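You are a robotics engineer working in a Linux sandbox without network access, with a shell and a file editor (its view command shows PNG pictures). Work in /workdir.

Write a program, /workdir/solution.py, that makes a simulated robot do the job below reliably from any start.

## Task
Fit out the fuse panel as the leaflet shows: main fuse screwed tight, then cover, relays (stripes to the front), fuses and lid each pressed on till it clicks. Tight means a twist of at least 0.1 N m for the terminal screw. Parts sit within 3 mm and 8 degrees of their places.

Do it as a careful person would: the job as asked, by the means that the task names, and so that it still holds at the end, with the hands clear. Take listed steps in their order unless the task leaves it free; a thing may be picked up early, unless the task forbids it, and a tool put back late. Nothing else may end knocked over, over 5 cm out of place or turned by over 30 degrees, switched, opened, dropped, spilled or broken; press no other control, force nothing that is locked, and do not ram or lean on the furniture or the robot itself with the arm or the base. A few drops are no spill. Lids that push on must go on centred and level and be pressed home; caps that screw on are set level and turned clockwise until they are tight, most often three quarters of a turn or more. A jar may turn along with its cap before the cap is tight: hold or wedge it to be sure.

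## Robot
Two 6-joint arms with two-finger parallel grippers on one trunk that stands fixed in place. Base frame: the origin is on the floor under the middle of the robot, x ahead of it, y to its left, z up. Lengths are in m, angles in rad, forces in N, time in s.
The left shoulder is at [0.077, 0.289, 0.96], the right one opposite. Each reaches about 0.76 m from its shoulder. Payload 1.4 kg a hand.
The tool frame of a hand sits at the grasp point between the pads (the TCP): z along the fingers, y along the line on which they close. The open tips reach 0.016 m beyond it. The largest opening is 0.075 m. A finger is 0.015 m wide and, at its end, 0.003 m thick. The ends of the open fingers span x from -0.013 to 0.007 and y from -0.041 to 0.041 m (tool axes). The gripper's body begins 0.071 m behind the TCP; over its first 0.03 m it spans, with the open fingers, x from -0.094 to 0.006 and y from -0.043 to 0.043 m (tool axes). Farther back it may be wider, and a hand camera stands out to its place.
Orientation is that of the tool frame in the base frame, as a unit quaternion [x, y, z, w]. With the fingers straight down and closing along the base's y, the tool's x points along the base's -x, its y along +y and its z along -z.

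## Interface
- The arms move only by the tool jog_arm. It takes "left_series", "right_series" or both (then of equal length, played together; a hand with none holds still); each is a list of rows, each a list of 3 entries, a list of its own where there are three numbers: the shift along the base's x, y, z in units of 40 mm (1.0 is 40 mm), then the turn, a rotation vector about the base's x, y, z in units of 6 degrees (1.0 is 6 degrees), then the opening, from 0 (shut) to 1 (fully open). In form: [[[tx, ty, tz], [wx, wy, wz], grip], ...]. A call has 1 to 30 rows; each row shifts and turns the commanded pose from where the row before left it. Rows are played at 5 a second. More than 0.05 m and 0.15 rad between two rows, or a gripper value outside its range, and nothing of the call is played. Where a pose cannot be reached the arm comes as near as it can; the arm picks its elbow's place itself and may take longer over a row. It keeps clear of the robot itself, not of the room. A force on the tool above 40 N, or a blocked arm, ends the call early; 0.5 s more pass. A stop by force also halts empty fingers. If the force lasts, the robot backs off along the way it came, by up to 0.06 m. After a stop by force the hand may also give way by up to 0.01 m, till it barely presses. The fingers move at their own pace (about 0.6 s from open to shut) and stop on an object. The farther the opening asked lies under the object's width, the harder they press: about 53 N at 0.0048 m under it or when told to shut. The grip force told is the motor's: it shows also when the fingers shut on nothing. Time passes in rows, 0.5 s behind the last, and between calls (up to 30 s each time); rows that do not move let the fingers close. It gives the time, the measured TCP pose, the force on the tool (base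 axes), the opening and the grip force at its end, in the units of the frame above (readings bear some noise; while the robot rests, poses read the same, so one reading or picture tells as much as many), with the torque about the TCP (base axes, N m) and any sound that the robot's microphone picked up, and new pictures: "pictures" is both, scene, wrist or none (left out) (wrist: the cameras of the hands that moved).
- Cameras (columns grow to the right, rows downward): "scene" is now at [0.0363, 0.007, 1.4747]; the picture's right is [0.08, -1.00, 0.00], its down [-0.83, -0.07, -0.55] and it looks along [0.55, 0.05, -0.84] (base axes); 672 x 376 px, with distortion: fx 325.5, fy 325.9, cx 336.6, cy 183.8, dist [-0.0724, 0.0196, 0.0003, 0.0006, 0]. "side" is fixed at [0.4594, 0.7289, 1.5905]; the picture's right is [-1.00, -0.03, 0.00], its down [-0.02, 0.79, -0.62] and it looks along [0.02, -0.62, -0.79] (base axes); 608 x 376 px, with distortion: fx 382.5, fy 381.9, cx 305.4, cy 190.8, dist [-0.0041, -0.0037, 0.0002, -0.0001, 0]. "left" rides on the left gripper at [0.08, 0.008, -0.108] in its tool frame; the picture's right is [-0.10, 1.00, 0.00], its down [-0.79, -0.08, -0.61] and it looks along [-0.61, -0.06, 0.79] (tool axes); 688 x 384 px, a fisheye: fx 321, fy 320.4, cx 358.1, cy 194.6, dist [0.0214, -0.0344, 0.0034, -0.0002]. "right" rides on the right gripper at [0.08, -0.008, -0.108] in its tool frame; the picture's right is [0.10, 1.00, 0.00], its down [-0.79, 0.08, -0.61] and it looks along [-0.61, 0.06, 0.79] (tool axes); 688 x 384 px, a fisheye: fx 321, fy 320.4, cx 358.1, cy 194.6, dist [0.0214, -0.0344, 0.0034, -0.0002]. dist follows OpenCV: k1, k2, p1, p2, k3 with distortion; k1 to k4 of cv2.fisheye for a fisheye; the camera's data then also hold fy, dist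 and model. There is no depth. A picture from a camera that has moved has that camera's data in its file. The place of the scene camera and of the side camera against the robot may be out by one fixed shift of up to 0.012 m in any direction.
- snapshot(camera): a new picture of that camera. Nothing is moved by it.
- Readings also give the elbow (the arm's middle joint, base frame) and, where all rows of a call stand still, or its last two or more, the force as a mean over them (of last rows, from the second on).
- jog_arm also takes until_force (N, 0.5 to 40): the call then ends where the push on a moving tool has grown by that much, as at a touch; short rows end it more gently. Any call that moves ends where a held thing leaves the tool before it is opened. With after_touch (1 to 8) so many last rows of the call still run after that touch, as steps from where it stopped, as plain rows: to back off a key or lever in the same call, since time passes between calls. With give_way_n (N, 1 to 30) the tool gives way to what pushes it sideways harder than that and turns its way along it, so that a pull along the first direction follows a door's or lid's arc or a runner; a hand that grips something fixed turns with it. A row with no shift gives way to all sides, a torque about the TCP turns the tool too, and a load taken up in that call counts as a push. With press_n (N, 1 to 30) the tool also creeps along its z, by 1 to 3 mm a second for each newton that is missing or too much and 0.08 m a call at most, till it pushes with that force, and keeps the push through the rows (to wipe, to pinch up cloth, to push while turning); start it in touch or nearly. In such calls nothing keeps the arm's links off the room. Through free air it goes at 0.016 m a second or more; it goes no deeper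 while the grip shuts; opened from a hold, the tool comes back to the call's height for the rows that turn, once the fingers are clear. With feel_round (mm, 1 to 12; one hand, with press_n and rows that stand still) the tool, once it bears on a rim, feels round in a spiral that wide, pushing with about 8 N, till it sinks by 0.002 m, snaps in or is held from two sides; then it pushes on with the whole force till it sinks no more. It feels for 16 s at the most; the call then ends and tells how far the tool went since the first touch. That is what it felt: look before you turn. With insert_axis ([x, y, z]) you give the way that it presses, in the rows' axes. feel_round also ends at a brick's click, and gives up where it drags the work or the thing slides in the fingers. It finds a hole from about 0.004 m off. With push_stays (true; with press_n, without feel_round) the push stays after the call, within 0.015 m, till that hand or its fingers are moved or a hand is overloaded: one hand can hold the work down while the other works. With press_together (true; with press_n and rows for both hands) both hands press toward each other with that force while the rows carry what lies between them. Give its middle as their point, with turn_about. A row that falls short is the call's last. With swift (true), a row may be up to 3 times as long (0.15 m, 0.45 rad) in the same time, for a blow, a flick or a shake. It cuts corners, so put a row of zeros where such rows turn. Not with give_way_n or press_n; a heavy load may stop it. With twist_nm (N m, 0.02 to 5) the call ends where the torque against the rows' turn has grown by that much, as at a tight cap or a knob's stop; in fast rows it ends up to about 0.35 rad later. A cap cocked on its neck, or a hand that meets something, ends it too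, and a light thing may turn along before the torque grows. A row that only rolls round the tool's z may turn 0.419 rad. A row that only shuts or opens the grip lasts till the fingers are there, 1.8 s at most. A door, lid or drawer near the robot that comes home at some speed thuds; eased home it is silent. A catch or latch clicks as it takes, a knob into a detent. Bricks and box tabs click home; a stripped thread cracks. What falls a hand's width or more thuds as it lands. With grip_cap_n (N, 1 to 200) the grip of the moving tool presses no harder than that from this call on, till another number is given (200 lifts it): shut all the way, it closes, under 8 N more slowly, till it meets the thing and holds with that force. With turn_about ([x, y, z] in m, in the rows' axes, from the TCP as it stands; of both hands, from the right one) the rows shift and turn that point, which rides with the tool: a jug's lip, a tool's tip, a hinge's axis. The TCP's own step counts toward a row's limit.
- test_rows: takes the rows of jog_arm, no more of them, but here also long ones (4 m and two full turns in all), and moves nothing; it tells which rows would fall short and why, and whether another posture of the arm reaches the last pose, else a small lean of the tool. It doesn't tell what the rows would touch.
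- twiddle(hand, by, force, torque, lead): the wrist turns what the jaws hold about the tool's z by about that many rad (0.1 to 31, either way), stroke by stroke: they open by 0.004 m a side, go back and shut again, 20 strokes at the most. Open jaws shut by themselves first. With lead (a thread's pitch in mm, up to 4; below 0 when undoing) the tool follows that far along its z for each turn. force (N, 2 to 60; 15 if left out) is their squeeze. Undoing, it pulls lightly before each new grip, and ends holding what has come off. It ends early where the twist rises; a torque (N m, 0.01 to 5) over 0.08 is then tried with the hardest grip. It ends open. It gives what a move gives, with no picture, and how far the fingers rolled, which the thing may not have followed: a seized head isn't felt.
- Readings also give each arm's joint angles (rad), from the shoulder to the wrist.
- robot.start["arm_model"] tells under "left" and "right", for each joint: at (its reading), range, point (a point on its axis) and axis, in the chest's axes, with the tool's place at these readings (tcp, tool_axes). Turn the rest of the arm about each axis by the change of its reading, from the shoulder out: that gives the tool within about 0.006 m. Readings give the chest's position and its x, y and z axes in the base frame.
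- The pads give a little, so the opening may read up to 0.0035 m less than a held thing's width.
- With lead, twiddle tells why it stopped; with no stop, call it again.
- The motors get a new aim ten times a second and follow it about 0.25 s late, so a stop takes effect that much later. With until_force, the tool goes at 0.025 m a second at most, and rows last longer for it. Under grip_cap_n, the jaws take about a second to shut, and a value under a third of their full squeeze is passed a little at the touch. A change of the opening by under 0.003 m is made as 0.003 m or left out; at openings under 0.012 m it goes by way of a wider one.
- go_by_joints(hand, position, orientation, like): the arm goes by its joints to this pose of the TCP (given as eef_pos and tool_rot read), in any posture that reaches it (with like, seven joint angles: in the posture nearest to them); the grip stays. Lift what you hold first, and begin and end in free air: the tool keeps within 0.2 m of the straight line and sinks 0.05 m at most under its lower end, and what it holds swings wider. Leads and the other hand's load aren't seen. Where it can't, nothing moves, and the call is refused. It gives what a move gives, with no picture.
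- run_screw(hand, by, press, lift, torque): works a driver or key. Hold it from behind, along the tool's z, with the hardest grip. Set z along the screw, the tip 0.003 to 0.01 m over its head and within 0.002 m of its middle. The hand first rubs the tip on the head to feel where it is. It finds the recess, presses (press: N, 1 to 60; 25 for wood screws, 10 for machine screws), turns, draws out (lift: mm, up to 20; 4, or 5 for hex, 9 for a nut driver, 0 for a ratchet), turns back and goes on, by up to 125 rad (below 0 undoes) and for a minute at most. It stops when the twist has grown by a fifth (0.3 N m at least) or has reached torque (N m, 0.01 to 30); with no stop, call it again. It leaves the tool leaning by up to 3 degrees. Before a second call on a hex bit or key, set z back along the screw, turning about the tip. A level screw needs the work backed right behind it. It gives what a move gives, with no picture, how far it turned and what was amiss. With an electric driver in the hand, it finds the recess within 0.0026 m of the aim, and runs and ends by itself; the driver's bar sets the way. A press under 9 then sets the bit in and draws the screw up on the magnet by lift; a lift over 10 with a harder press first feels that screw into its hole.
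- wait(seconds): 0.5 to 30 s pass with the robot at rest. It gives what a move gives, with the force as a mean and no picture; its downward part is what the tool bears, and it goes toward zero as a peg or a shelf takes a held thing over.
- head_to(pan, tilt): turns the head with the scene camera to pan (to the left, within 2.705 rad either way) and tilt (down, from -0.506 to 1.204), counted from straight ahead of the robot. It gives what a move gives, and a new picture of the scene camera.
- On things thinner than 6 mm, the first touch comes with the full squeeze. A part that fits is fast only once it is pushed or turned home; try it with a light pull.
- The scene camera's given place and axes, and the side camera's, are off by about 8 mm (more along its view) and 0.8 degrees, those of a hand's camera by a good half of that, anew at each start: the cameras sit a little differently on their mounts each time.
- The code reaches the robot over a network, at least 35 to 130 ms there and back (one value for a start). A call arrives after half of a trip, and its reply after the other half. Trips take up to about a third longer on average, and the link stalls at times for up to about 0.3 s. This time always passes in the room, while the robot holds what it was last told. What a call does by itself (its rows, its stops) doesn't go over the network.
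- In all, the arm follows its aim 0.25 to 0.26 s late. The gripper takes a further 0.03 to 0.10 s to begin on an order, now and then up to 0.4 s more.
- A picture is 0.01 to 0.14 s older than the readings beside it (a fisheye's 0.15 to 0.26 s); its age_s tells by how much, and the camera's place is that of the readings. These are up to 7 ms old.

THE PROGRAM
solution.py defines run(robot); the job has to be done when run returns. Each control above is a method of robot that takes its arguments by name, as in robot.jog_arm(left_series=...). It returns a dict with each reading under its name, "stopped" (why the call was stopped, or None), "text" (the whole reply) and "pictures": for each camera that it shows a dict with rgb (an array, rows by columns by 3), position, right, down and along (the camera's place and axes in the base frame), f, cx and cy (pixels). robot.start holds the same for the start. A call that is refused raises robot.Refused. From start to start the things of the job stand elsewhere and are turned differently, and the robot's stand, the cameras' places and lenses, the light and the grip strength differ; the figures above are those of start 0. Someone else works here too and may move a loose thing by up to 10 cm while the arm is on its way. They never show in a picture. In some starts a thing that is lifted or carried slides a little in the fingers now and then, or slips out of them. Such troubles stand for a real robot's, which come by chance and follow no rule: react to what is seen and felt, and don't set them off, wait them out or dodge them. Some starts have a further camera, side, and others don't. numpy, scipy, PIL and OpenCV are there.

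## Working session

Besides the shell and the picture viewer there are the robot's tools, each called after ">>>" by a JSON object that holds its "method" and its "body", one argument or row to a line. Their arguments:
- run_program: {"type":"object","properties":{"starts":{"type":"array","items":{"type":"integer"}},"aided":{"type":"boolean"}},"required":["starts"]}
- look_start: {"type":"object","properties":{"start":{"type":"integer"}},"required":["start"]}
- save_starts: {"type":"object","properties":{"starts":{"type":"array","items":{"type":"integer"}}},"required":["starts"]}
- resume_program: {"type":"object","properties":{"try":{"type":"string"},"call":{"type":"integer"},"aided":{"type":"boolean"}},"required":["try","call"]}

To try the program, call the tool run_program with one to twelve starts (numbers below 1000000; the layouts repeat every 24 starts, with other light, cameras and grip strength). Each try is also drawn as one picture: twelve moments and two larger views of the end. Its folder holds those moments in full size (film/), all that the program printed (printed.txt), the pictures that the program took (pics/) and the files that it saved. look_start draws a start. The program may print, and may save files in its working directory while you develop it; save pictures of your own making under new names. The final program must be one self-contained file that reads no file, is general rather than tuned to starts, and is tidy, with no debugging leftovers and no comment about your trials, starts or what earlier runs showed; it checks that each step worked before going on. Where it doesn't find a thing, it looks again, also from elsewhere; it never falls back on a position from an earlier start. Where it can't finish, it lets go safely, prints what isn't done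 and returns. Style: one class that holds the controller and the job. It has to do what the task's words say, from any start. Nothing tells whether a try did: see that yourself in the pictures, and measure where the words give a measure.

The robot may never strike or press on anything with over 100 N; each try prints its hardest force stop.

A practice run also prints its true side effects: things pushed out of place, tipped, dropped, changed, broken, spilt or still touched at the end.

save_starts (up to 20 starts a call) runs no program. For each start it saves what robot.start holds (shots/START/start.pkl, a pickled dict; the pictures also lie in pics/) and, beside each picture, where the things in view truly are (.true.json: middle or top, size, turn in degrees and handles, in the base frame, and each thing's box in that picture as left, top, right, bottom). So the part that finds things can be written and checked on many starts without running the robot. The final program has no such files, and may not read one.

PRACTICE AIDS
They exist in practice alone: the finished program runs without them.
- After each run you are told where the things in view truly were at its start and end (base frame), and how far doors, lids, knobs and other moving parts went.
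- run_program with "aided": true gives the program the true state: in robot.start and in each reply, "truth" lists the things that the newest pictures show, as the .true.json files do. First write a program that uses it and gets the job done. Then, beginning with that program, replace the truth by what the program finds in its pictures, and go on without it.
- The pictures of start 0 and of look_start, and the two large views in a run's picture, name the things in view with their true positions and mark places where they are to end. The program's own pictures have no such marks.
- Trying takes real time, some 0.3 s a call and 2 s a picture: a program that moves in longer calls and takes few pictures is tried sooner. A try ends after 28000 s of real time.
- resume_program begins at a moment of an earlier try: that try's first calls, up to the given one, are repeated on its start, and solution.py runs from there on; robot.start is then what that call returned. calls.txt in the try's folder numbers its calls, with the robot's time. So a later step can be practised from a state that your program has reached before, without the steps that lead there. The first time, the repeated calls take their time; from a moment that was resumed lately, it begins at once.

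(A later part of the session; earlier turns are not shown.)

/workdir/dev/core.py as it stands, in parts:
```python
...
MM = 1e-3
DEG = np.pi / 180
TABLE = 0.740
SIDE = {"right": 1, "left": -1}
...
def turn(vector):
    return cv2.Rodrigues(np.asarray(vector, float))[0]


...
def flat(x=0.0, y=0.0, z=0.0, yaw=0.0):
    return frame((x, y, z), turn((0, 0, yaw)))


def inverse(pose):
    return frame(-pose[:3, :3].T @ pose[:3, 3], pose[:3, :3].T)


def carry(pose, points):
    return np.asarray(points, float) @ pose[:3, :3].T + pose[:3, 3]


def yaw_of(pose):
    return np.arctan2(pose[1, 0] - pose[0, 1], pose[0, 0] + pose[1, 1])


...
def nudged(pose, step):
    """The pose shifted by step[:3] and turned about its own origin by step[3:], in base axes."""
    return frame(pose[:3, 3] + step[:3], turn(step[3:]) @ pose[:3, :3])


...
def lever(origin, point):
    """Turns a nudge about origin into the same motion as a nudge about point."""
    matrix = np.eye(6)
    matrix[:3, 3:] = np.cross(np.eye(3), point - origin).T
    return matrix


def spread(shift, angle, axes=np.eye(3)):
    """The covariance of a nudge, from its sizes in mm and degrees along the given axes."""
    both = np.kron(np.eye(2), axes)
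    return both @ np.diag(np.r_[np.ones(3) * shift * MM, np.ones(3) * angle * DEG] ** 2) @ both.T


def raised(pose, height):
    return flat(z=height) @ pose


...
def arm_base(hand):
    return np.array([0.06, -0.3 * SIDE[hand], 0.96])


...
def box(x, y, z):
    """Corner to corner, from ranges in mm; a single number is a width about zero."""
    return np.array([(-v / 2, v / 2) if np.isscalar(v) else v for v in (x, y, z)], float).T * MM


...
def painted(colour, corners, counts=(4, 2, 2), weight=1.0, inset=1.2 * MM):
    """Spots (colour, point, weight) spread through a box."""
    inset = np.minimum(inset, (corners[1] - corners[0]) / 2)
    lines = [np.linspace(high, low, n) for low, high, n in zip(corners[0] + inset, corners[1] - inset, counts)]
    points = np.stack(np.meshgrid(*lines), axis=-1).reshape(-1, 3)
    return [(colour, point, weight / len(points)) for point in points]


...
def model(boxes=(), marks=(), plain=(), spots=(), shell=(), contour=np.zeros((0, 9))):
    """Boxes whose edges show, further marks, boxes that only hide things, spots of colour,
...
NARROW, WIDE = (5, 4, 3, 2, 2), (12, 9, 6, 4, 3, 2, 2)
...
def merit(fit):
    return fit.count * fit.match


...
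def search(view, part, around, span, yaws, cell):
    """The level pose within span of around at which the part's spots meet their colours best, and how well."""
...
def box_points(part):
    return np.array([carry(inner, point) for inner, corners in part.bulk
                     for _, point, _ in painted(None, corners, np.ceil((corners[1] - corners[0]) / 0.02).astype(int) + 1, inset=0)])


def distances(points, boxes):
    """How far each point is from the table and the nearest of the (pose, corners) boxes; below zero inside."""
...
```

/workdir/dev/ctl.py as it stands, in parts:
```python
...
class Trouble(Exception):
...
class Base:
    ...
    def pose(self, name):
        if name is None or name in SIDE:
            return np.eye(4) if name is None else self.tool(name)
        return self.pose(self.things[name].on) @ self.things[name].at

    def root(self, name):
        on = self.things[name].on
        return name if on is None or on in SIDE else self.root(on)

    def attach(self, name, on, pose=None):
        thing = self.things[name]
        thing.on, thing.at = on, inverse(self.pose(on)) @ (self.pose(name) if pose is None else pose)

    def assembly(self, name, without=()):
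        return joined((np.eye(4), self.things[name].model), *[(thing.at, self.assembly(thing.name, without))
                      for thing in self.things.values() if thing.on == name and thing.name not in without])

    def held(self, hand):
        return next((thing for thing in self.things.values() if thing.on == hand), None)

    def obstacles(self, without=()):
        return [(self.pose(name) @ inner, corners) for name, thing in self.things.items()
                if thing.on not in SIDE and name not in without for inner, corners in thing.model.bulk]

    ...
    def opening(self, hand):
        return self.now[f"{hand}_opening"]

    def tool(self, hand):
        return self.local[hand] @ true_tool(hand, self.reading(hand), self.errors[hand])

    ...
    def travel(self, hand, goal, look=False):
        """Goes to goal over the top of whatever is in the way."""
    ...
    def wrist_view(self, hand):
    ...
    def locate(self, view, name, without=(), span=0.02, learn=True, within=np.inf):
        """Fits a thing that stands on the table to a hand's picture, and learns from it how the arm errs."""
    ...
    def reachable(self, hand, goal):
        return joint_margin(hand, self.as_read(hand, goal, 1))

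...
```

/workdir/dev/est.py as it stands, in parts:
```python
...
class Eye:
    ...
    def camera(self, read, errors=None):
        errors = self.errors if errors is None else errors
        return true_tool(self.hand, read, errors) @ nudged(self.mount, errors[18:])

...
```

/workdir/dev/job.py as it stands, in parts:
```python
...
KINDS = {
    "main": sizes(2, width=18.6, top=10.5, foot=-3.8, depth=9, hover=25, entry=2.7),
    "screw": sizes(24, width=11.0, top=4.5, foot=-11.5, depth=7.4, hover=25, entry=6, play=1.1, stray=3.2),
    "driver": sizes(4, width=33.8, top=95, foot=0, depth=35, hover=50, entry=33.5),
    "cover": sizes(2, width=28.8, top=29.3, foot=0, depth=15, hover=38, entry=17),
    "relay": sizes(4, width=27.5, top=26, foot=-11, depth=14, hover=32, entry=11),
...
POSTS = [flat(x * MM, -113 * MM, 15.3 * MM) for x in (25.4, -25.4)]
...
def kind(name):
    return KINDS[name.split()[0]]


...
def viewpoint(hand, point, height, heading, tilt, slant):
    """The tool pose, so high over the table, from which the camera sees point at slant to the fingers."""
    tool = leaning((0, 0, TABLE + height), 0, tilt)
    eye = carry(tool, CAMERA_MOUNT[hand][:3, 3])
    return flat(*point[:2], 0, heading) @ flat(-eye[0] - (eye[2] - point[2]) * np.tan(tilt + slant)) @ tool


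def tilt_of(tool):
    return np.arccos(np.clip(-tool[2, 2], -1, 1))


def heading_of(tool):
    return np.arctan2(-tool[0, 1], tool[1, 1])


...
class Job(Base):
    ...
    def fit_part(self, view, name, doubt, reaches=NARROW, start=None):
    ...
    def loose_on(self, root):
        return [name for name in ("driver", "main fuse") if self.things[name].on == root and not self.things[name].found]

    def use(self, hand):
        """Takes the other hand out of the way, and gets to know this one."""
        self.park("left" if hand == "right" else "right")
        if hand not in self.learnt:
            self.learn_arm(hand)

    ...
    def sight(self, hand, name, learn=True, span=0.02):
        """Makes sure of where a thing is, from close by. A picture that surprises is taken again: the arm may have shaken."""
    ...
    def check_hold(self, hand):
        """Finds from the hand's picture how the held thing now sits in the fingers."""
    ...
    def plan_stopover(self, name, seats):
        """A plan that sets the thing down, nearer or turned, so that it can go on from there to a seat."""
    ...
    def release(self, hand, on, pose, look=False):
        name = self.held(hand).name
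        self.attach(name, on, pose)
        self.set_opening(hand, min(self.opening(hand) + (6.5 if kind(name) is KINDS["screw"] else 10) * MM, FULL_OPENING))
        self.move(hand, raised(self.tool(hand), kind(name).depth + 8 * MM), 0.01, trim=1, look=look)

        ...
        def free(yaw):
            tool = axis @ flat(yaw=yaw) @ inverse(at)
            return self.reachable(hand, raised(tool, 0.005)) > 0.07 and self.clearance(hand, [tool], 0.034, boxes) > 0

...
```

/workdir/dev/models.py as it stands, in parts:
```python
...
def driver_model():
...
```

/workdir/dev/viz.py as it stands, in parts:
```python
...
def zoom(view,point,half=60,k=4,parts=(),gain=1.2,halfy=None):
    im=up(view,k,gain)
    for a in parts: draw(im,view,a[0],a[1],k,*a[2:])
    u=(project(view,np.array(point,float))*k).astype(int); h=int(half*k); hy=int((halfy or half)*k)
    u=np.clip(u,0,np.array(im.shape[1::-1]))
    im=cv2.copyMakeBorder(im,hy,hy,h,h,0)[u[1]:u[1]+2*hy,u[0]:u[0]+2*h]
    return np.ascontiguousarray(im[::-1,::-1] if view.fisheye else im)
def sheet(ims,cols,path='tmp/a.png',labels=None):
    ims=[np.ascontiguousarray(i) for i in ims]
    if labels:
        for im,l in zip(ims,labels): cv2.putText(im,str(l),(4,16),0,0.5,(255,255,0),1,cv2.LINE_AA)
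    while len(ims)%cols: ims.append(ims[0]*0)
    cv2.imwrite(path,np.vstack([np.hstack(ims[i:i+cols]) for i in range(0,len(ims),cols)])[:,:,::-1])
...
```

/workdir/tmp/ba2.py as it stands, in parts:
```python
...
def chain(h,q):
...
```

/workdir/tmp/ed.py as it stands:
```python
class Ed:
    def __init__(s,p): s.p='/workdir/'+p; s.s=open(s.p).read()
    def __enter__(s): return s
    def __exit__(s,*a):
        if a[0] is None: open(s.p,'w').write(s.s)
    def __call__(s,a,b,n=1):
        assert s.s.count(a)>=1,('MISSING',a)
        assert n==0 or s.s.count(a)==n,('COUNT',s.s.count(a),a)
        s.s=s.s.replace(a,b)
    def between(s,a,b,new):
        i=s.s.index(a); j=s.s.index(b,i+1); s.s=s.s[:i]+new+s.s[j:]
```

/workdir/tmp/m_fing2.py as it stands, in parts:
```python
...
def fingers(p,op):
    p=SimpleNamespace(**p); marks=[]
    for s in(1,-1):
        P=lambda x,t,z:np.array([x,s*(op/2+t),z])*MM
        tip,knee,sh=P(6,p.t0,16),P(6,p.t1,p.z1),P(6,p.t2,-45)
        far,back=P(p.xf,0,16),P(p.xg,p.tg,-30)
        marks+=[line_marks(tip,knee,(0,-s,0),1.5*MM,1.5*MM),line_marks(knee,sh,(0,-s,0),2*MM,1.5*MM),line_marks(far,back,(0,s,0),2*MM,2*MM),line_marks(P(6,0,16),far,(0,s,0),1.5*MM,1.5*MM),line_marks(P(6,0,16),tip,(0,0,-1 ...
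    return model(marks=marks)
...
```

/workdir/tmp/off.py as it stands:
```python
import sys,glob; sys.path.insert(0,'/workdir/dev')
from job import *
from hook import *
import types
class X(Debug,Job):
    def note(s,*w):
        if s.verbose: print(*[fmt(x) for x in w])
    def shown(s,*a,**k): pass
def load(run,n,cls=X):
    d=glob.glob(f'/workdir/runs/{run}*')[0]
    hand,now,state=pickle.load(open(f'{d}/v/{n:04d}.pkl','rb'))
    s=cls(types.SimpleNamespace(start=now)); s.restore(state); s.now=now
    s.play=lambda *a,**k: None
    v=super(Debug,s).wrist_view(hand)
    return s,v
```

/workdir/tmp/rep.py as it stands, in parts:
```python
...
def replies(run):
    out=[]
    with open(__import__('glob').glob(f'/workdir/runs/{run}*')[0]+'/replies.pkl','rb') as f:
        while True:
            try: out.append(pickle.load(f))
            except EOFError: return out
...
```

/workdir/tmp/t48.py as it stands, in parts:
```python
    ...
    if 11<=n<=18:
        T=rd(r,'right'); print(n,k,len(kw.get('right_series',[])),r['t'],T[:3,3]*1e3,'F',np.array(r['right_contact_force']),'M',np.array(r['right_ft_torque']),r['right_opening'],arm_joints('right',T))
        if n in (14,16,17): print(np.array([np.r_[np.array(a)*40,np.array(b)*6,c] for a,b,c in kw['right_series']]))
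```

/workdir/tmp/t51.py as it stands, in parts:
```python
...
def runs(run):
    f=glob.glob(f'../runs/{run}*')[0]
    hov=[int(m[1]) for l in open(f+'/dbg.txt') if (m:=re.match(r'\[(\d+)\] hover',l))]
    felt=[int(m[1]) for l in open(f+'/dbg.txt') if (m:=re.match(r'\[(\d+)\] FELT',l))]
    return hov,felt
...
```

View /workdir/tmp/a.png

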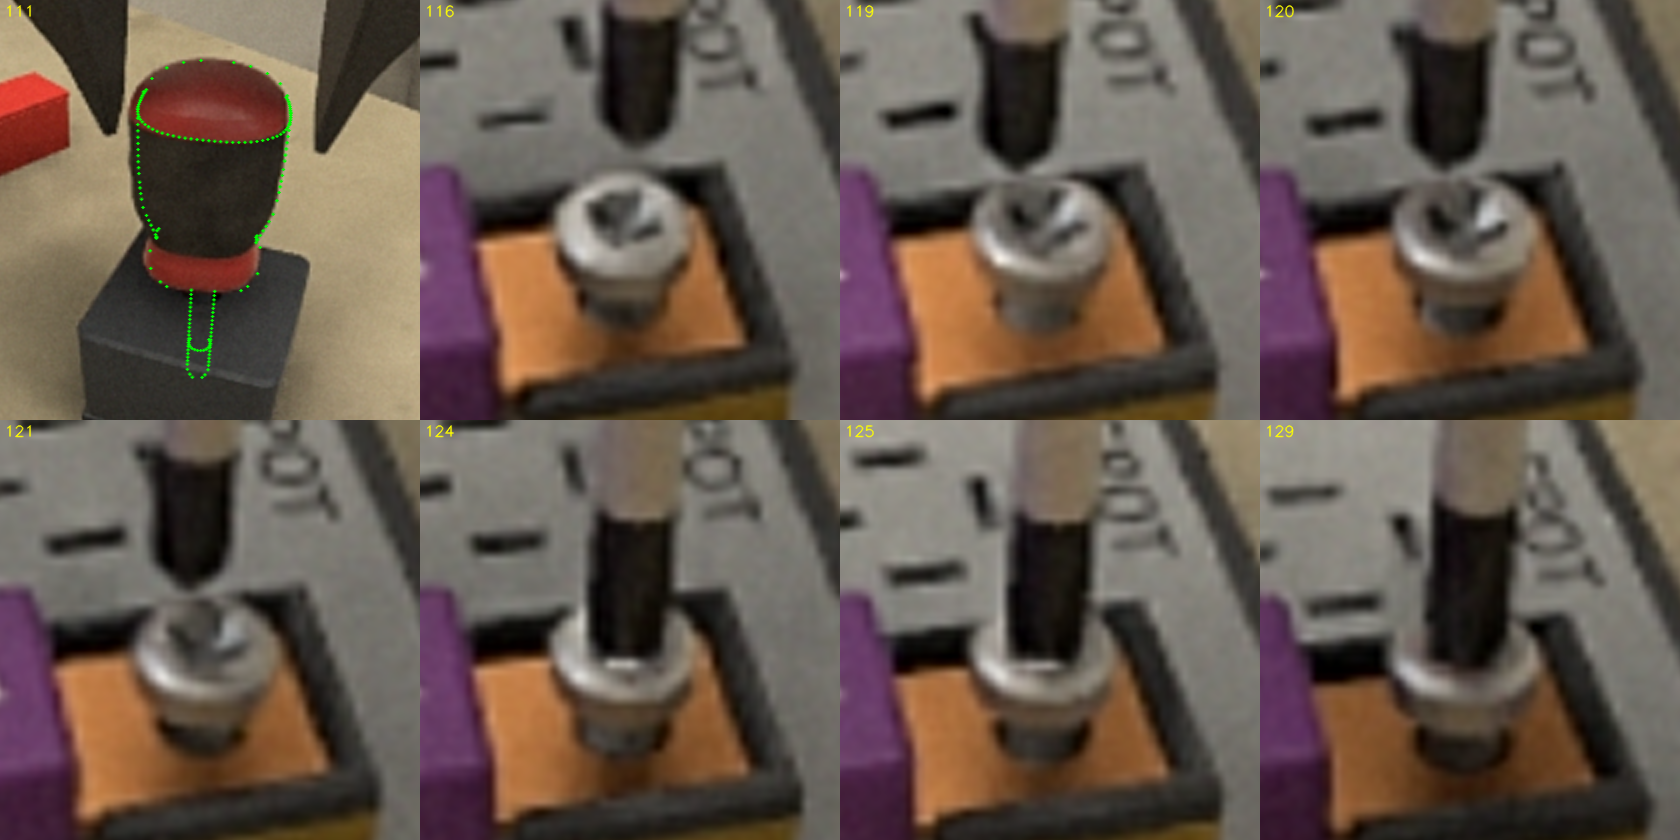

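```bash
cd /workdir && python - <<'E'
import json,glob
for n in range(24):
    for f in glob.glob(f'shots/{n}/pics/*.true.json'):
        T=json.load(open(f)); T=T if isinstance(T,list) else T.get('things',T)
        d=[t for t in T if 'screwdriver' in t['name']]
        if d: print(n,{k:v for k,v in d[0].items() if k not in('name','box')}); break
E
grep -h -B1 "hold driver" runs/0[3-5]*/dbg.txt | cut -c1-170; grep -H "pick driver" runs/0[3-5]*/dbg.txt
```

```text
3 {'centre': [0.493, -0.362, 0.794], 'size': [0.095, 0.036, 0.033], 'yaw': -71.0, 'tilt': 84, 'foot_top_z': [0.745, 0.843], 'handles': [[0.492, -0.359, 0.82]]}
4 {'centre': [0.424, -0.319, 0.794], 'size': [0.095, 0.036, 0.033], 'yaw': -105.0, 'tilt': 84, 'foot_top_z': [0.745, 0.843], 'handles': [[0.424, -0.315, 0.82]]}
12 {'centre': [0.502, -0.329, 0.794], 'size': [0.095, 0.036, 0.033], 'yaw': -104.0, 'tilt': 84, 'foot_top_z': [0.745, 0.843], 'handles': [[0.502, -0.326, 0.82]]}
[49] locate stand 0.67 82 [ 0.97 -0.51  0.47] [-0.15 -0.00 -0.75]
[50] hold driver [0.55 0.26 0.46] [-0.00 -0.15 -0.27]
--
[57] shut t 127.80 tip [ -78.77 -372.58   36.08] F [-0.69 -0.08  0.35] M [ 0.00 -0.07  0.00] open 30.70 55.80
[57] hold driver [ 0.70 -0.08  0.79] [-0.20  0.12  0.05]
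--
[78] shut t 196.40 tip [ -81.13 -373.79   36.87] F [-0.35  0.11  1.72] M [-0.01  0.06 -0.02] open 33.60 56.10
[78] hold driver [0.44 0.17 0.46] [-0.15  0.06  0.25]
--
[58] shut t 125.70 tip [ -80.09 -370.97   36.46] F [-1.64  0.22  0.26] M [-0.01 -0.05  0.06] open 30.70 55.40
[58] hold driver [0.03 0.22 0.82] [-0.25  0.15  0.16]
--
[58] shut t 126.10 tip [ -79.52 -371.94   36.79] F [-0.68  0.46  0.31] M [-0.03 -0.04 -0.01] open 31.00 55.70
[58] hold driver [ 0.04 -0.19  0.42] [-0.20  0.14  0.02]
--
[58] shut t 126.30 tip [ -79.29 -371.37   36.47] F [-0.74 -0.07  1.65] M [-0.02  0.09  0.00] open 31.00 55.90
[58] hold driver [-0.10  0.48  1.03] [ 0.01 -0.16  0.07]
--
[69] shut t 161.00 tip [ -71.03 -418.33   40.65] F [-0.88 -0.06  1.06] M [0.00 0.03 0.01] open 31.00 55.70
[69] hold driver [ 0.26 -0.02 -0.63] [-0.02  0.03  0.06]
--
[68] shut t 157.40 tip [ -69.64 -418.47   41.48] F [-0.42 -0.45  1.45] M [-0.01  0.04  0.02] open 31.00 55.10
[68] hold driver [-0.65 -0.50 -0.31] [-0.18 -0.21 -0.38]
--
[67] shut t 159.40 tip [ -68.42 -415.99   40.32] F [-1.12 -0.35  2.56] M [-0.07  0.07 -0.01] open 31.00 54.70
[67] hold driver [ 0.33 -0.68  0.16] [ 0.10 -0.22 -0.05]
--
[136] shut t 340.10 tip [ -69.59 -385.86   38.88] F [-1.75  0.68  1.01] M [0.01 0.06 0.00] open 30.80 50.40
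[136] hold driver [-0.05 -0.60  0.50] [0.06 0.09 0.43]
--
[61] shut t 142.40 tip [-128.57 -374.81   36.81] F [-0.06  0.06  0.19] M [-0.02 -0.01 -0.03] open 30.40 58.00
[61] hold driver [ 0.37 -0.39  0.80] [ 0.23 -0.11  0.01]
--
[113] shut t 252.90 tip [ -20.24 -375.99   34.88] F [-1.61 -0.07  0.38] M [-0.05 -0.03 -0.03] open 33.10 56.10
[113] hold driver [0.98 0.16 0.71] [-0.32 -0.09 -0.10]
runs/031_start16/dbg.txt:[47] pick driver right tilt 30.00 heading -91.78 margin 0.53
runs/038_start38/dbg.txt:[53] pick driver right tilt 40.00 heading 16.17 margin 0.76
runs/038_start38/dbg.txt:[74] pick driver right tilt 40.00 heading 24.46 margin 0.78
runs/039_start38/dbg.txt:[53] pick driver right tilt 40.00 heading 17.05 margin 0.76
runs/040_start38/dbg.txt:[53] pick driver right tilt 40.00 heading 17.19 margin 0.76
runs/041_start38/dbg.txt:[53] pick driver right tilt 40.00 heading 17.19 margin 0.76
runs/044_start43/dbg.txt:[63] pick driver right tilt 55.00 heading 36.32 margin 0.72
runs/044_start43/dbg.txt:[69] pick driver right tilt 55.00 heading 36.51 margin 0.71
runs/044_start43/dbg.txt:[75] pick driver right tilt 55.00 heading 37.30 margin 0.71
runs/044_start43/dbg.txt:[81] pick driver right tilt 55.00 heading 38.33 margin 0.69
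runs/044_start43/dbg.txt:[87] pick driver right tilt 55.00 heading 37.46 margin 0.70
runs/045_start43/dbg.txt:[64] pick driver right tilt 55.00 heading 35.52 margin 0.73
runs/046_start43/dbg.txt:[63] pick driver right tilt 55.00 heading 36.25 margin 0.72
runs/047_start43/dbg.txt:[63] pick driver right tilt 55.00 heading 36.18 margin 0.71
runs/049_start25/dbg.txt:[132] pick driver right tilt 50.00 heading 19.15 margin 0.94
runs/051_start28/dbg.txt:[57] pick driver right tilt 45.00 heading 3.44 margin 0.50
runs/053_start51/dbg.txt:[109] pick driver right tilt 30.00 heading -54.50 margin 0.74
```

```bash
cd /workdir/tmp && cat > e1.py <<'E'
from ed import Ed
with Ed('dev/core.py') as e:
    e('''def round_marks(profile, power):
    """Marks all over a body whose section is a rounded square; profile holds rows of height and width in mm."""''',
'''def round_marks(profile, power, oblong=1.0):
    """Marks all over a body whose section is a rounded rectangle; profile holds rows of height and width in mm."""''')
    e('''    section /= np.linalg.norm(section, power, axis=1)[:, None]
''','''    section *= (oblong, 1) / np.linalg.norm(section, power, axis=1)[:, None]
''')
with Ed('dev/models.py') as e:
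    e('def driver_model():','def driver_model(oblong=1.085):')
    e('(94.5, 12)), 2.7)','(94.5, 12)), 2.7, oblong)')
E
python e1.py; cat > q.py <<'E'
from off import *
import re
def replies(run):
    R={}; f=open(glob.glob(f'/workdir/runs/{run}*')[0]+'/replies.pkl','rb')
    while True:
        try: n,k,kw,r=pickle.load(f); R[n]=r
        except EOFError: return R
for run,wide in (('053',1),('051',0),('049',0),('047',0)):
    txt=open(glob.glob(f'/workdir/runs/{run}*')[0]+'/dbg.txt').read()
    ns=sorted({int(x) for x in re.findall(r'\[(\d+)\] hover',txt)}); R=replies(run)
    ns=ns[:12]+ns[12::6] if wide else ns[:3]+ns[3::8]
    for n in ns:
        out=[]
        for ob in (1.0,1.085):
            try: s,v=load(run,n)
            except Exception: break
            s.verbose=False; d=s.things['driver']; d.model=driver_model(ob); h=v.hand
            if wide and ob>1: d.at=d.at@flat(yaw=np.pi/2)
            s.locate(v,'panel',learn=False); s.wrist_view=lambda h:v; M=[]
            of=s.fit_part; s.fit_part=lambda *a,**k: M.append(of(*a,**k)) or M[-1]
            s.check_hold(h); s.check_hold(h)
            P=s.pose('panel')@min(POSTS,key=lambda p:np.linalg.norm((s.pose('panel')@p-s.pose('driver'))[:3,3]))
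            tip=(s.pose('driver')[:3,3]-P[:3,3])@turn((0,0,heading_of(s.tool(h))))*1e3
            out.append(f'tip {tip} tilt {tilt_of(d.at)/DEG:.1f} tcp {inverse(d.at)[:3,3]@turn((0,0,heading_of(inverse(d.at))))*1e3} m {max(f.match for f in M):.2f}')
        if out: print(run,n,' | '.join(out),'Fz',R[n]['right_contact_force'][2])
E
python q.py
```

```text
053 119 tip [ 2.07  2.52 15.11] tilt 26.0 tcp [ 6.30  0.27 67.87] m 0.74 | tip [5.88 2.74 9.95] tilt 30.0 tcp [-2.66 -0.16 73.00] m 0.86 Fz 6.0
053 120 tip [ 2.13  1.91 15.16] tilt 25.9 tcp [ 6.49  0.26 67.75] m 0.74 | tip [ 5.91  2.15 10.18] tilt 29.8 tcp [-2.18 -0.20 72.79] m 0.81 Fz 6.5
053 121 tip [ 2.44  1.63 14.98] tilt 26.0 tcp [ 6.32  0.29 67.88] m 0.74 | tip [6.23 1.87 9.90] tilt 30.0 tcp [-2.57 -0.17 72.97] m 0.85 Fz 7.1
053 124 tip [-1.97 -0.21 12.20] tilt 30.2 tcp [ 5.95  0.36 68.27] m 0.76 | tip [ 1.03 -0.09  7.70] tilt 34.7 tcp [-3.13 -0.19 72.53] m 0.81 Fz 9.2
053 125 tip [-1.88 -0.12 11.76] tilt 30.3 tcp [ 5.75  0.32 68.34] m 0.75 | tip [1.33 0.08 7.64] tilt 34.6 tcp [-2.98 -0.14 72.43] m 0.81 Fz 6.1
053 127 tip [-3.41  2.30 12.87] tilt 34.0 tcp [ 5.95  0.39 68.36] m 0.73 | tip [-0.82  2.45  9.01] tilt 39.4 tcp [-3.63 -0.16 72.04] m 0.83 Fz 6.5
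053 128 tip [-2.57  1.81 11.92] tilt 35.1 tcp [ 4.28  0.06 69.22] m 0.69 | tip [-0.78  1.92  9.50] tilt 38.8 tcp [-2.17 -0.22 71.61] m 0.83 Fz 9.2
053 129 tip [-1.49 -0.12 11.00] tilt 34.2 tcp [ 6.34  0.39 68.22] m 0.74 | tip [ 0.88 -0.06  8.00] tilt 38.5 tcp [-1.39 -0.24 71.34] m 0.78 Fz 6.6
053 131 tip [-7.65 -3.83  5.63] tilt 42.1 tcp [ 3.65  0.02 69.35] m 0.71 | tip [-7.02 -3.64  3.98] tilt 46.8 tcp [-3.14 -0.08 70.87] m 0.77 Fz 3.4
053 132 tip [-5.42 -3.43  8.36] tilt 42.4 tcp [ 3.23 -0.03 69.52] m 0.70 | tip [-4.61 -3.34  6.98] tilt 46.8 tcp [-3.11 -0.18 70.85] m 0.81 Fz 3.6
053 133 tip [-5.96 -3.35  9.41] tilt 40.3 tcp [ 6.46  0.42 68.39] m 0.73 | tip [-4.59 -3.34  7.13] tilt 46.9 tcp [-3.04 -0.15 70.82] m 0.86 Fz 3.1
053 136 tip [-1.02  1.69 10.10] tilt 48.6 tcp [ 2.72 -0.17 69.35] m 0.74 | tip [-1.35  1.76  9.66] tilt 52.4 tcp [-1.58 -0.21 69.88] m 0.81 Fz 0.4
053 137 tip [2.34 0.65 9.54] tilt 49.1 tcp [ 2.12 -0.26 69.44] m 0.69 | tip [2.03 0.80 9.13] tilt 52.5 tcp [-1.71 -0.15 69.87] m 0.83 Fz -0.4
053 148 tip [-0.77 -0.71  9.19] tilt 49.6 tcp [ 3.60 -0.10 69.35] m 0.72 | tip [-1.25 -0.62  8.80] tilt 53.4 tcp [-0.65 -0.16 69.87] m 0.83 Fz 2.3
053 160 tip [ 0.88 -0.32  6.36] tilt 50.9 tcp [ 4.77 -0.01 69.41] m 0.74 | tip [-0.28 -0.30  6.03] tilt 56.3 tcp [-0.66 -0.11 69.98] m 0.79 Fz 0.6
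053 172 tip [-0.64 -0.13  5.71] tilt 53.1 tcp [ 2.83 -0.15 69.42] m 0.73 | tip [-1.47 -0.07  5.62] tilt 56.3 tcp [-0.26 -0.09 69.64] m 0.78 Fz 0.6
053 186 tip [1.02 1.31 5.95] tilt 51.5 tcp [ 4.04 -0.08 69.48] m 0.73 | tip [0.13 1.42 5.72] tilt 55.6 tcp [-0.16 -0.01 69.89] m 0.76 Fz -0.8
053 218 tip [ 3.65  0.28 12.34] tilt 46.3 tcp [ 4.14 -0.09 68.27] m 0.78 | tip [ 3.67  0.30 11.74] tilt 49.8 tcp [-0.06 -0.29 68.99] m 0.85 Fz -0.9
053 230 tip [-0.03 -0.19  9.92] tilt 43.6 tcp [ 9.28  0.57 67.15] m 0.71 | tip [ 0.12 -0.37  8.42] tilt 50.8 tcp [ 0.48 -0.28 69.25] m 0.82 Fz -0.2
053 242 tip [-1.08  0.55  7.90] tilt 48.5 tcp [ 4.36 -0.06 69.08] m 0.79 | tip [-1.23  0.56  7.53] tilt 51.4 tcp [ 1.02 -0.21 69.58] m 0.84 Fz 0.2
053 254 tip [0.07 0.04 5.26] tilt 49.0 tcp [ 5.11 -0.10 69.24] m 0.75 | tip [-0.20  0.11  4.92] tilt 52.1 tcp [ 1.60 -0.08 69.78] m 0.81 Fz -0.2
051 67 tip [ 0.16  1.30 11.29] tilt 45.1 tcp [ 0.28 -0.25 72.13] m 0.73 | tip [ 0.08  1.34 11.29] tilt 45.4 tcp [ 0.05 -0.18 72.13] m 0.76 Fz 0.0
051 69 tip [ 0.45 -0.06  9.15] tilt 44.8 tcp [ 1.24 -0.12 71.85] m 0.73 | tip [ 0.43 -0.05  9.08] tilt 45.2 tcp [ 0.74 -0.10 71.92] m 0.71 Fz -0.9
051 70 tip [ 0.70  0.22 12.65] tilt 45.0 tcp [ 1.13 -0.10 71.85] m 0.72 | tip [ 0.68  0.24 12.62] tilt 45.3 tcp [ 0.68 -0.08 71.89] m 0.71 Fz -1.4
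051 72 tip [-0.76 -0.28 10.63] tilt 45.8 tcp [ 0.06 -0.24 72.23] m 0.74 | tip [-0.79 -0.27 10.59] tilt 46.1 tcp [-0.29 -0.23 72.27] m 0.74 Fz -0.5
051 88 tip [-0.51 -0.03  7.77] tilt 47.0 tcp [ 1.64 -0.18 72.38] m 0.73 | tip [-0.42 -0.03  7.53] tilt 47.8 tcp [ 0.54 -0.23 72.63] m 0.71 Fz -0.1
051 104 tip [-13.42   1.44   5.32] tilt 48.7 tcp [ 1.97 -0.19 72.81] m 0.75 | tip [-13.39   1.47   5.23] tilt 49.0 tcp [ 1.53 -0.16 72.90] m 0.77 Fz -1.0
051 119 tip [-0.48 -0.57  5.85] tilt 49.5 tcp [ 2.45 -0.14 73.14] m 0.73 | tip [-0.43 -0.56  5.65] tilt 50.2 tcp [ 1.49 -0.17 73.37] m 0.74 Fz -0.3
051 145 tip [ 0.27  0.41 10.33] tilt 49.9 tcp [ 3.09 -0.11 73.41] m 0.72 | tip [ 0.36  0.45 10.24] tilt 50.2 tcp [ 2.58 -0.09 73.53] m 0.74 Fz -1.0
051 165 tip [-0.18 -0.57  8.46] tilt 51.5 tcp [ 3.86 -0.07 73.69] m 0.71 | tip [ 0.02 -0.55  8.39] tilt 51.6 tcp [ 3.59 -0.06 73.76] m 0.74 Fz -0.6
051 181 tip [-0.40  0.43  6.26] tilt 53.4 tcp [ 3.88 -0.14 74.46] m 0.73 | tip [-0.21  0.46  6.17] tilt 53.4 tcp [ 3.60 -0.13 74.55] m 0.73 Fz -0.5
051 197 tip [ 0.09 -0.06  6.09] tilt 53.6 tcp [ 4.88 -0.21 74.89] m 0.73 | tip [ 0.25 -0.02  5.96] tilt 53.9 tcp [ 4.35 -0.19 75.04] m 0.74 Fz -0.5
049 142 tip [ 0.55  0.65 11.88] tilt 50.2 tcp [ 0.50 -0.07 73.34] m 0.80 | tip [ 0.73  0.68 11.80] tilt 50.2 tcp [ 0.30 -0.06 73.42] m 0.81 Fz -0.8
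049 144 tip [-0.40 -1.21 11.84] tilt 50.6 tcp [ 0.40 -0.03 73.43] m 0.78 | tip [-0.21 -1.20 11.76] tilt 50.4 tcp [ 0.35 -0.03 73.50] m 0.80 Fz -0.4
049 146 tip [ 0.22 -0.02 10.08] tilt 50.7 tcp [ 0.35 -0.07 73.51] m 0.80 | tip [0.41 0.01 9.99] tilt 50.7 tcp [ 0.15 -0.05 73.60] m 0.81 Fz -1.4
049 148 tip [ 1.08 -1.49 10.56] tilt 50.8 tcp [ 0.32 -0.05 73.55] m 0.81 | tip [ 1.29 -1.46 10.48] tilt 50.7 tcp [ 0.23 -0.04 73.63] m 0.82 Fz -1.1
049 164 tip [-0.31 -0.43  7.40] tilt 52.6 tcp [ 0.93 -0.10 73.88] m 0.80 | tip [ 0.01 -0.36  7.29] tilt 52.5 tcp [ 0.74 -0.03 73.98] m 0.82 Fz -0.8
049 180 tip [-1.05  0.03  5.44] tilt 55.5 tcp [-0.04  0.19 74.20] m 0.79 | tip [-0.54 -0.01  5.30] tilt 54.9 tcp [ 0.30  0.07 74.33] m 0.80 Fz -0.4
049 206 tip [ 0.05  0.17 11.14] tilt 53.0 tcp [ 1.63  0.03 74.46] m 0.85 | tip [ 0.31  0.23 11.00] tilt 53.2 tcp [ 1.09  0.05 74.60] m 0.84 Fz 0.1
049 222 tip [0.77 0.08 9.78] tilt 52.8 tcp [ 2.92 -0.10 74.93] m 0.79 | tip [1.02 0.09 9.67] tilt 52.7 tcp [ 2.77 -0.12 75.04] m 0.82 Fz -0.4
049 238 tip [-1.45  1.01  7.13] tilt 54.0 tcp [ 4.81  0.07 75.71] m 0.78 | tip [-1.10  1.01  7.01] tilt 53.7 tcp [ 4.87  0.02 75.80] m 0.79 Fz 0.0
049 254 tip [ 0.85 -0.32  6.64] tilt 50.5 tcp [ 7.90 -0.11 75.66] m 0.75 | tip [ 0.94 -0.22  6.34] tilt 51.9 tcp [ 6.06 -0.07 76.12] m 0.74 Fz 0.7
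047 75 tip [ 0.22 -3.04 15.88] tilt 56.1 tcp [-2.13 -0.10 73.87] m 0.82 | tip [ 0.63 -2.99 15.72] tilt 56.0 tcp [-2.45 -0.10 74.02] m 0.80 Fz -0.1
047 76 tip [ 1.31 -1.75 11.99] tilt 56.3 tcp [-2.22 -0.07 73.84] m 0.84 | tip [ 1.74 -1.70 11.83] tilt 56.2 tcp [-2.51 -0.06 74.00] m 0.82 Fz -1.5
047 77 tip [ 0.32 -1.00 11.11] tilt 56.5 tcp [-2.49 -0.13 73.84] m 0.86 | tip [ 0.78 -0.92 10.96] tilt 56.2 tcp [-2.57 -0.04 74.01] m 0.83 Fz -1.5
047 79 tip [ 0.10 -1.36 14.20] tilt 56.2 tcp [-2.13 -0.15 73.90] m 0.84 | tip [ 0.54 -1.27 14.05] tilt 55.9 tcp [-2.25 -0.04 74.05] m 0.84 Fz -1.2
047 92 tip [-0.40  0.01  8.28] tilt 57.5 tcp [-1.98 -0.01 74.12] m 0.82 | tip [0.16 0.09 8.12] tilt 57.2 tcp [-2.14  0.06 74.29] m 0.82 Fz -0.1
047 108 tip [0.07 0.06 6.31] tilt 58.7 tcp [-1.33 -0.05 74.70] m 0.84 | tip [0.73 0.13 6.14] tilt 58.2 tcp [-1.35 -0.02 74.88] m 0.84 Fz -1.1
047 124 tip [-0.94  0.85  6.72] tilt 57.6 tcp [-1.02 -0.04 75.25] m 0.84 | tip [-0.43  0.94  6.56] tilt 57.4 tcp [-1.27  0.07 75.41] m 0.84 Fz -0.8
047 150 tip [-0.33  0.62 11.35] tilt 56.5 tcp [-0.64 -0.18 75.84] m 0.86 | tip [ 0.08  0.70 11.22] tilt 56.2 tcp [-0.68 -0.08 75.98] m 0.85 Fz -0.1
047 166 tip [-0.33  0.95  7.11] tilt 55.7 tcp [ 0.01 -0.56 76.50] m 0.79 | tip [0.13 1.10 7.02] tilt 54.8 tcp [ 0.70 -0.14 76.59] m 0.78 Fz 0.4
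047 182 tip [ 0.01 -0.28  5.52] tilt 57.3 tcp [-0.04 -0.39 76.93] m 0.81 | tip [ 0.45 -0.22  5.37] tilt 57.1 tcp [-0.26 -0.32 77.08] m 0.80 Fz 0.1
```

```bash
cd /workdir/tmp && cat > e1.py <<'E'
from ed import Ed
with Ed('dev/models.py') as e:
    e('def driver_model(oblong=1.085):','def driver_model():')
    e('2.7, oblong)','2.7, 1.085)')
    e('''spots=painted("purple", body, (4, 3, 2), 2))''','''spots=painted("purple", box(27.8, 18.6, (1, 10.5)), (4, 3, 2), 2))''')
with Ed('dev/core.py') as e:
    e('''def merit(fit):
    return fit.count * fit.match
''','''def merit(fit):
    return fit.count * fit.match


def levelled(pose, height):
    return flat(*pose[:2, 3], height, yaw_of(pose))


# Edges that run side by side can hold a fit a few millimetres off; these hops shake it free.
HOPS = 2 * [flat(x * MM, y * MM, 0, yaw * DEG) for x, y, yaw in ((5, 0, 0), (-5, 0, 0), (0, 5, 0), (0, -5, 0), (0, 0, 7), (0, 0, -7))]
''')
with Ed('dev/ctl.py') as e:
    e('''                found = search(view, self.assembly(name), raised(thing.at, height), span, yaws, 2 * MM)[0]
                yield found, WIDE
            for x, y in ((5, 0), (-5, 0), (0, 5), (0, -5)) if name != "panel" else ():
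                yield flat(x * MM, y * MM) @ found, NARROW
''','''                yield search(view, self.assembly(name), raised(thing.at, height), span, yaws, 2 * MM)[0], WIDE
            for hop in HOPS if name != "panel" else ():
                yield levelled(best[0].pose, thing.at[2, 3]) @ hop, NARROW
''')
    e('''thing.at = flat(seen[0, 3], seen[1, 3], thing.at[2, 3], yaw_of(seen))''','''thing.at = levelled(seen, thing.at[2, 3])''')
    e('''surveyed=None, found=False, fast=False, lost=False,
                                            slid=False, home=None''','''surveyed=None, fast=False, lost=False,
                                            found=name[-1].isdigit(), askew=False, slid=False, home=None''')
    e('''if thing.on is None and (thing.surveyed is None''','''if thing.on is None and not thing.lost and (thing.surveyed is None''')
with Ed('dev/job.py') as e:
    e('''    def fit_part(self, view, name, doubt, reaches=NARROW, start=None):
        prior = self.pose(name)
''','''    def fit_part(self, view, name, doubt, reaches=NARROW, start=None, prior=None):
        prior = self.pose(name) if prior is None else prior
''')
    e('''        return [name for name in ("driver", "main fuse") if self.things[name].on == root and not self.things[name].found]''',
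      '''        return [name for name, thing in self.things.items() if thing.on == root and not thing.found]''')
    e.between('''    def overlook(self, root):''','''            if self.locate(view, root, self.loose_on(root), span=0.05):''','''    def look_round(self, point, height=0.125):
        """Pictures of a point from a few sides, by the nearer hand's camera."""
        hand = min(SIDE, key=lambda hand: np.linalg.norm(point - arm_base(hand)))
        self.use(hand)
        away, self.grip[hand] = point - arm_base(hand), 1.0
        for swing, rise in ((0, 0), (20, 0.03), (-20, -0.005)):
            poses = (viewpoint(hand, point, height + rise, np.arctan2(away[1], away[0]) + swing * DEG, tilt * DEG, slant * DEG)
                     for slant in range(19, 45, 3) for tilt in (10, 15, 20, 25, 30))
            self.travel(hand, next(pose for pose in poses if self.reachable(hand, pose) > 0.15), look=True)
            yield self.wrist_view(hand)

    def overlook(self, root):
        """Finds a thing that stands on the table, and what it carries."""
        points = box_points(self.things[root].model)
        for view in self.look_round(carry(self.pose(root), (points.min(0) + points.max(0)) / 2)):
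''')
    e.between('''    def fit_loose(self, view, name):''','''    def sight(self''','''    def fit_lying(self, view, name, starts, doubt):
        """The best fit of a part that lies loose, from the starts and from hops off the best one so far."""
        best = None
        for start in itertools.chain(starts, (best.pose @ hop for hop in HOPS)):
            fit = self.fit_part(view, name, spread(*doubt, start[:3, :3]), prior=start)
            best = fit if best is None or merit(fit) > merit(best) else best
            if best.match > 0.65:
                break
        return best

    def fit_loose(self, view, name):
        """Finds how the driver stands in its hole, or how a part lies on another thing."""
        thing, pose = self.things[name], self.pose(name)
        if name == "driver":
            over = lever(carry(pose, (0, 0, 0.02)), pose[:3, 3])
            doubt = over @ spread(np.array([1.5, 1.5, 1]), np.array([1.5, 1.5, 30])) @ over.T
            fit = max((self.fit_part(view, name, doubt, prior=pose @ flat(yaw=yaw * DEG)) for yaw in range(-60, 91, 30)), key=lambda fit: fit.match)
        else:
            seen = search(view, thing.model, pose, 0.025, yaw_of(pose) + np.arange(-16, 17, 8) * DEG, MM)[0]
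            doubt = ([3, 3, 2], [2, 5, 6]) if thing.askew else ([3, 3, 0.7], [0.5, 2, 6])
            fit = self.fit_lying(view, name, [pose, seen], np.array(doubt))
        if fit.match > 0.35:
            self.attach(name, thing.on, fit.pose)
            thing.askew |= thing.on == "tray" and np.hypot(*thing.at[:2, 3]) > 6 * MM

    def find_again(self, name):
        """Looks for a thing that has slipped out: back in its hole, or upright on the table or on another thing."""
        thing, spot, size = self.things[name], self.pose(name), kind(name)
        holder, seat = thing.home
        for view in self.look_round(np.r_[spot[:2, 3], TABLE + 0.02], 0.16):
            if name in ("main fuse", "cover", "lid"):
                boxes, points = self.obstacles([name]), box_points(thing.model)
                starts = [search(view, thing.model, levelled(spot, TABLE - size.foot + level), 0.12, np.arange(-90, 90, 6) * DEG, 2 * MM)[0]
                          for level in np.arange(0, 0.065, 0.006)]
                starts = [start for start in starts if abs(distances(carry(start, points), boxes).min()) < 5 * MM]
                fit = starts and self.fit_lying(view, name, starts, np.array([[4, 4, 2], [3, 3, 8]]))
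                if fit and fit.match > 0.5:
                    thing.at, thing.found, thing.lost = fit.pose, False, False
                    if fit.pose[2, 3] + size.foot < TABLE + 6 * MM:
                        thing.at = levelled(fit.pose, TABLE - size.foot)
                        return
                    others = [other for other in self.things if other != name and self.things[other].on is None]
                    self.attach(name, min(others, key=lambda other: distances(
                        carry(inverse(self.pose(other)) @ fit.pose, points) + (0, 0, 1), [(flat(z=1) @ inner, corners) for inner, corners in self.assembly(other).bulk], -1).min()))
                    thing.askew = True
                    return
            elif holder and self.locate(view, holder, span=0.05):
                fit = self.fit_part(view, name, spread(1.5, 2), prior=self.pose(holder) @ seat)
                if fit.match > 0.5 or size is KINDS["screw"]:
                    thing.on, thing.at, thing.lost = holder, seat, False
                    return
        raise Trouble(f"the {name} is lost")

''')
    e('''                raise Trouble(f"the {name} is lost")
            if not self.things[self.root(name)].found:''','''                self.find_again(name)
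            if not self.things[self.root(name)].found:''')
    e('''            direct = self.plan(name, self.pose(name), places)
            plan = direct or self.plan_stopover(name, places)
''','''            # A thing that lies askew is first set down where it comes to rest level.
            plan = self.plan_stopover(name, places) if thing.askew else None
            direct = plan is None and self.plan(name, self.pose(name), places)
            plan = plan or direct or self.plan_stopover(name, places)
''')
    e('''            if thing.on in SIDE and thing.goal.final:
                return thing.on, thing.goal.at
''','''            if thing.on in SIDE and thing.goal.final:
                seat = thing.goal.at
                if not name.startswith("screw"):
                    # Should the rest go amiss, the next attempt puts the part back and takes it anew.
                    thing.goal = SimpleNamespace(final=False, on=thing.home[0], at=thing.home[1])
                return thing.on, seat
''')
    e('''        # Should this go amiss, the next attempt puts the part back and takes it anew.
        self.things[name].goal = SimpleNamespace(final=False, on=self.things[name].home[0], at=self.things[name].home[1])
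''','')
    e('''            thing.found = False
        else:''','''            thing.found = thing.askew = False
        else:''')
    e('''        self.release(hand, "panel", place)
        if not self.clicked:''','''        self.release(hand, "panel", place)
        self.things[name].found = True
        if not self.clicked:''')
    e('''            if driver.lost:
                break
''','''            if driver.lost:
                self.find_again("driver")
''')
    e('''        self.things[name].home = self.things[name].on, self.things[name].at
        self.things[name].tilt, self.things[name].slid = plan.tilt, False
        self.things[name].on = hand
        self.things[name].at = inverse(plan.hold @ nudged(np.eye(4), off * (1, 0, 1, 0, 1, 0)))
''','''        thing, at = self.things[name], inverse(plan.hold @ nudged(np.eye(4), off * (1, 0, 1, 0, 1, 0)))
        # The driver's handle is a little oblong: the opening tells which way round it is held.
        spin = flat(yaw=np.pi / 2 * (name == "driver" and (self.opening(hand) > 32 * MM) != (abs(at[1, 0]) > 0.7)))
        thing.home, thing.on, thing.at = (thing.on, thing.at @ spin), hand, at @ spin
        thing.tilt, thing.slid = plan.tilt, False
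''')
    e('''        while len(rises) < 12 or rises[-12] - rise > 0.8 * MM:''','''        while len(rises) < 16 or rises[-16] - rise > 0.8 * MM:''')
    e('''                strays[2] += 0.6 * error
''','''                if self.now[f"{hand}_contact_force"][2] > weight + 4.5:
                    error[2] = min(error[2], 0)
                strays[2] += 0.6 * error
''')
    e('''        rises = []
''','''        rises, weight = [], self.now[f"{hand}_contact_force"][2]
''')
E
python e1.py && grep -n "def between" -A4 ed.py && sed -n '/def overlook/,/def read_rack/p' ../dev/job.py
```

```text
10:    def between(s,a,b,new):
11-        i=s.s.index(a); j=s.s.index(b,i+1); s.s=s.s[:i]+new+s.s[j:]
    def overlook(self, root):
        """Finds a thing that stands on the table, and what it carries."""
        points = box_points(self.things[root].model)
        for view in self.look_round(carry(self.pose(root), (points.min(0) + points.max(0)) / 2)):
            if self.locate(view, root, self.loose_on(root), span=0.05):
                for name in self.loose_on(root):
                    self.fit_loose(view, name)
                if root.endswith("rack"):
                    self.read_rack(view, root)
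                self.things[root].found = True
                return
        raise Trouble(f"the {root} is not where it was seen")

    def read_rack(self, view, rack):
```

```bash
cd /workdir/tmp && cat > e1.py <<'E'
from ed import Ed
with Ed('dev/job.py') as e:
    e.between('''    def find_again(self, name):''','''    def sight(self''','''    def find_upright(self, view, name):
        """Looks near a thing's last place for it, standing on the table or on another thing."""
        thing, table = self.things[name], TABLE - kind(name).foot
        boxes, points = self.obstacles([name]), box_points(thing.model)
        starts = [search(view, thing.model, levelled(thing.at, table + level), 0.12, np.arange(-90, 90, 6) * DEG, 2 * MM)[0]
                  for level in np.arange(0, 0.065, 0.006)]
        starts = [start for start in starts if abs(distances(carry(start, points), boxes).min()) < 5 * MM]
        fit = starts and self.fit_lying(view, name, starts, np.array([[4, 4, 2], [3, 3, 8]]))
        if not fit or fit.match < 0.5:
            return False
        thing.at, thing.found, thing.askew = levelled(fit.pose, table), False, fit.pose[2, 3] > table + 6 * MM
        if thing.askew:
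            under = min(self.things.keys() - {name}, key=lambda other: distances(carry(fit.pose, points), self.bulk(other)).min())
            self.attach(name, self.root(under), fit.pose)
        return True

    def find_at_home(self, view, name):
        """Looks whether a part has fallen back into its hole. Of a screw, only the next grasp tells."""
        thing = self.things[name]
        holder, seat = thing.home
        if not (holder and self.locate(view, holder, span=0.05)):
            return False
        if len(thing.model.marks) and self.fit_part(view, name, spread(1.5, 2), prior=self.pose(holder) @ seat).match < 0.5:
            return False
        thing.on, thing.at = thing.home
        return True

    def find_again(self, name):
        """Looks from a few sides for a thing that has slipped out of the fingers."""
        find = self.find_upright if name in ("main fuse", "cover", "lid") else self.find_at_home
        if not any(find(view, name) for view in self.look_round(np.r_[self.pose(name)[:2, 3], TABLE + 0.02], 0.16)):
            raise Trouble(f"the {name} is lost")
        self.things[name].lost = False

''')
with Ed('dev/ctl.py') as e:
    e('''        return [(self.pose(name) @ inner, corners) for name, thing in self.things.items()
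                if thing.on not in SIDE and name not in without for inner, corners in thing.model.bulk]
''','''        return [part for name, thing in self.things.items()
                if thing.on not in SIDE and not thing.lost and name not in without for part in self.bulk(name)]
''')
    e('''    def obstacles(self''','''    def bulk(self, name):
        return [(self.pose(name) @ inner, corners) for inner, corners in self.things[name].model.bulk]

    def obstacles(self''')
with Ed('dev/hook.py') as e:
    e('''            s.things[k].__dict__.update(t)
''','''            s.things[k].__dict__.update(t)
            if k[-1].isdigit() and t['on']: s.things[k].found=True
''')
E
python e1.py && cat > q.py <<'E'
from off import *
ims=[]
s,v=load('053',12); s.verbose=False
for n in (12,14,16,17):
    s2,v=load('053',n); s2.verbose=False
    if n>12:
        for k in ('tray','main fuse'): s2.things[k]=s.things[k]
    s=s2; t=time.process_time()
    ok=s.locate(v,'tray',['main fuse'],0.11 if n==14 else 0.05 if n==12 else 0.02); 
    M=[]; of=s.fit_part; s.fit_part=lambda *a,**k: M.append(of(*a,**k)) or M[-1]
    s.fit_loose(v,'main fuse'); P=s.pose('main fuse')
    print(n,ok,s.pose('tray')[:2,3]*1e3,yaw_of(s.pose('tray'))/DEG,'fuse',carry(P,(0,0,0.0033))*1e3,gap(np.eye(4),s.things['main fuse'].at)[:3]*1e3,gap(np.eye(4),s.things['main fuse'].at)[3:]/DEG,np.array([f.match for f in M]),s.things['main fuse'].askew,time.process_time()-t)
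    ims.append(zoom(v,P[:3,3],90,2.3,[(s.things['tray'].model,s.pose('tray'),(255,255,0)),(s.things['main fuse'].model,P)],halfy=90,gain=1.3))
sheet(ims,4,'a.png',['12','14','16','17'])
E
python q.py
```

```text
12 False [ 574.00 -177.00] -36.0 fuse [ 568.15 -181.03  763.20] [-2.25 -6.70 19.91] [ 0.07 -1.95 -2.92] [0.29 0.34 0.36 0.34 0.28 0.35 0.32 0.54 0.44 0.66] True 1.215077495
14 False [ 574.00 -177.00] -36.0 fuse [ 571.99 -179.84  761.03] [ 0.54 -3.59 17.77] [-1.27 -8.87 -7.70] [0.47 0.74] True 0.7255188029999999
16 False [ 574.00 -177.00] -36.0 fuse [ 570.37 -179.71  760.96] [-0.86 -4.40 17.69] [-0.64 -8.47 -7.35] [0.79] True 0.9645765239999999
17 False [ 574.00 -177.00] -36.0 fuse [ 571.10 -181.24  760.40] [ 0.63 -5.17 17.14] [-0.04 -8.47 -7.34] [0.83] True 0.8500940039999998
```

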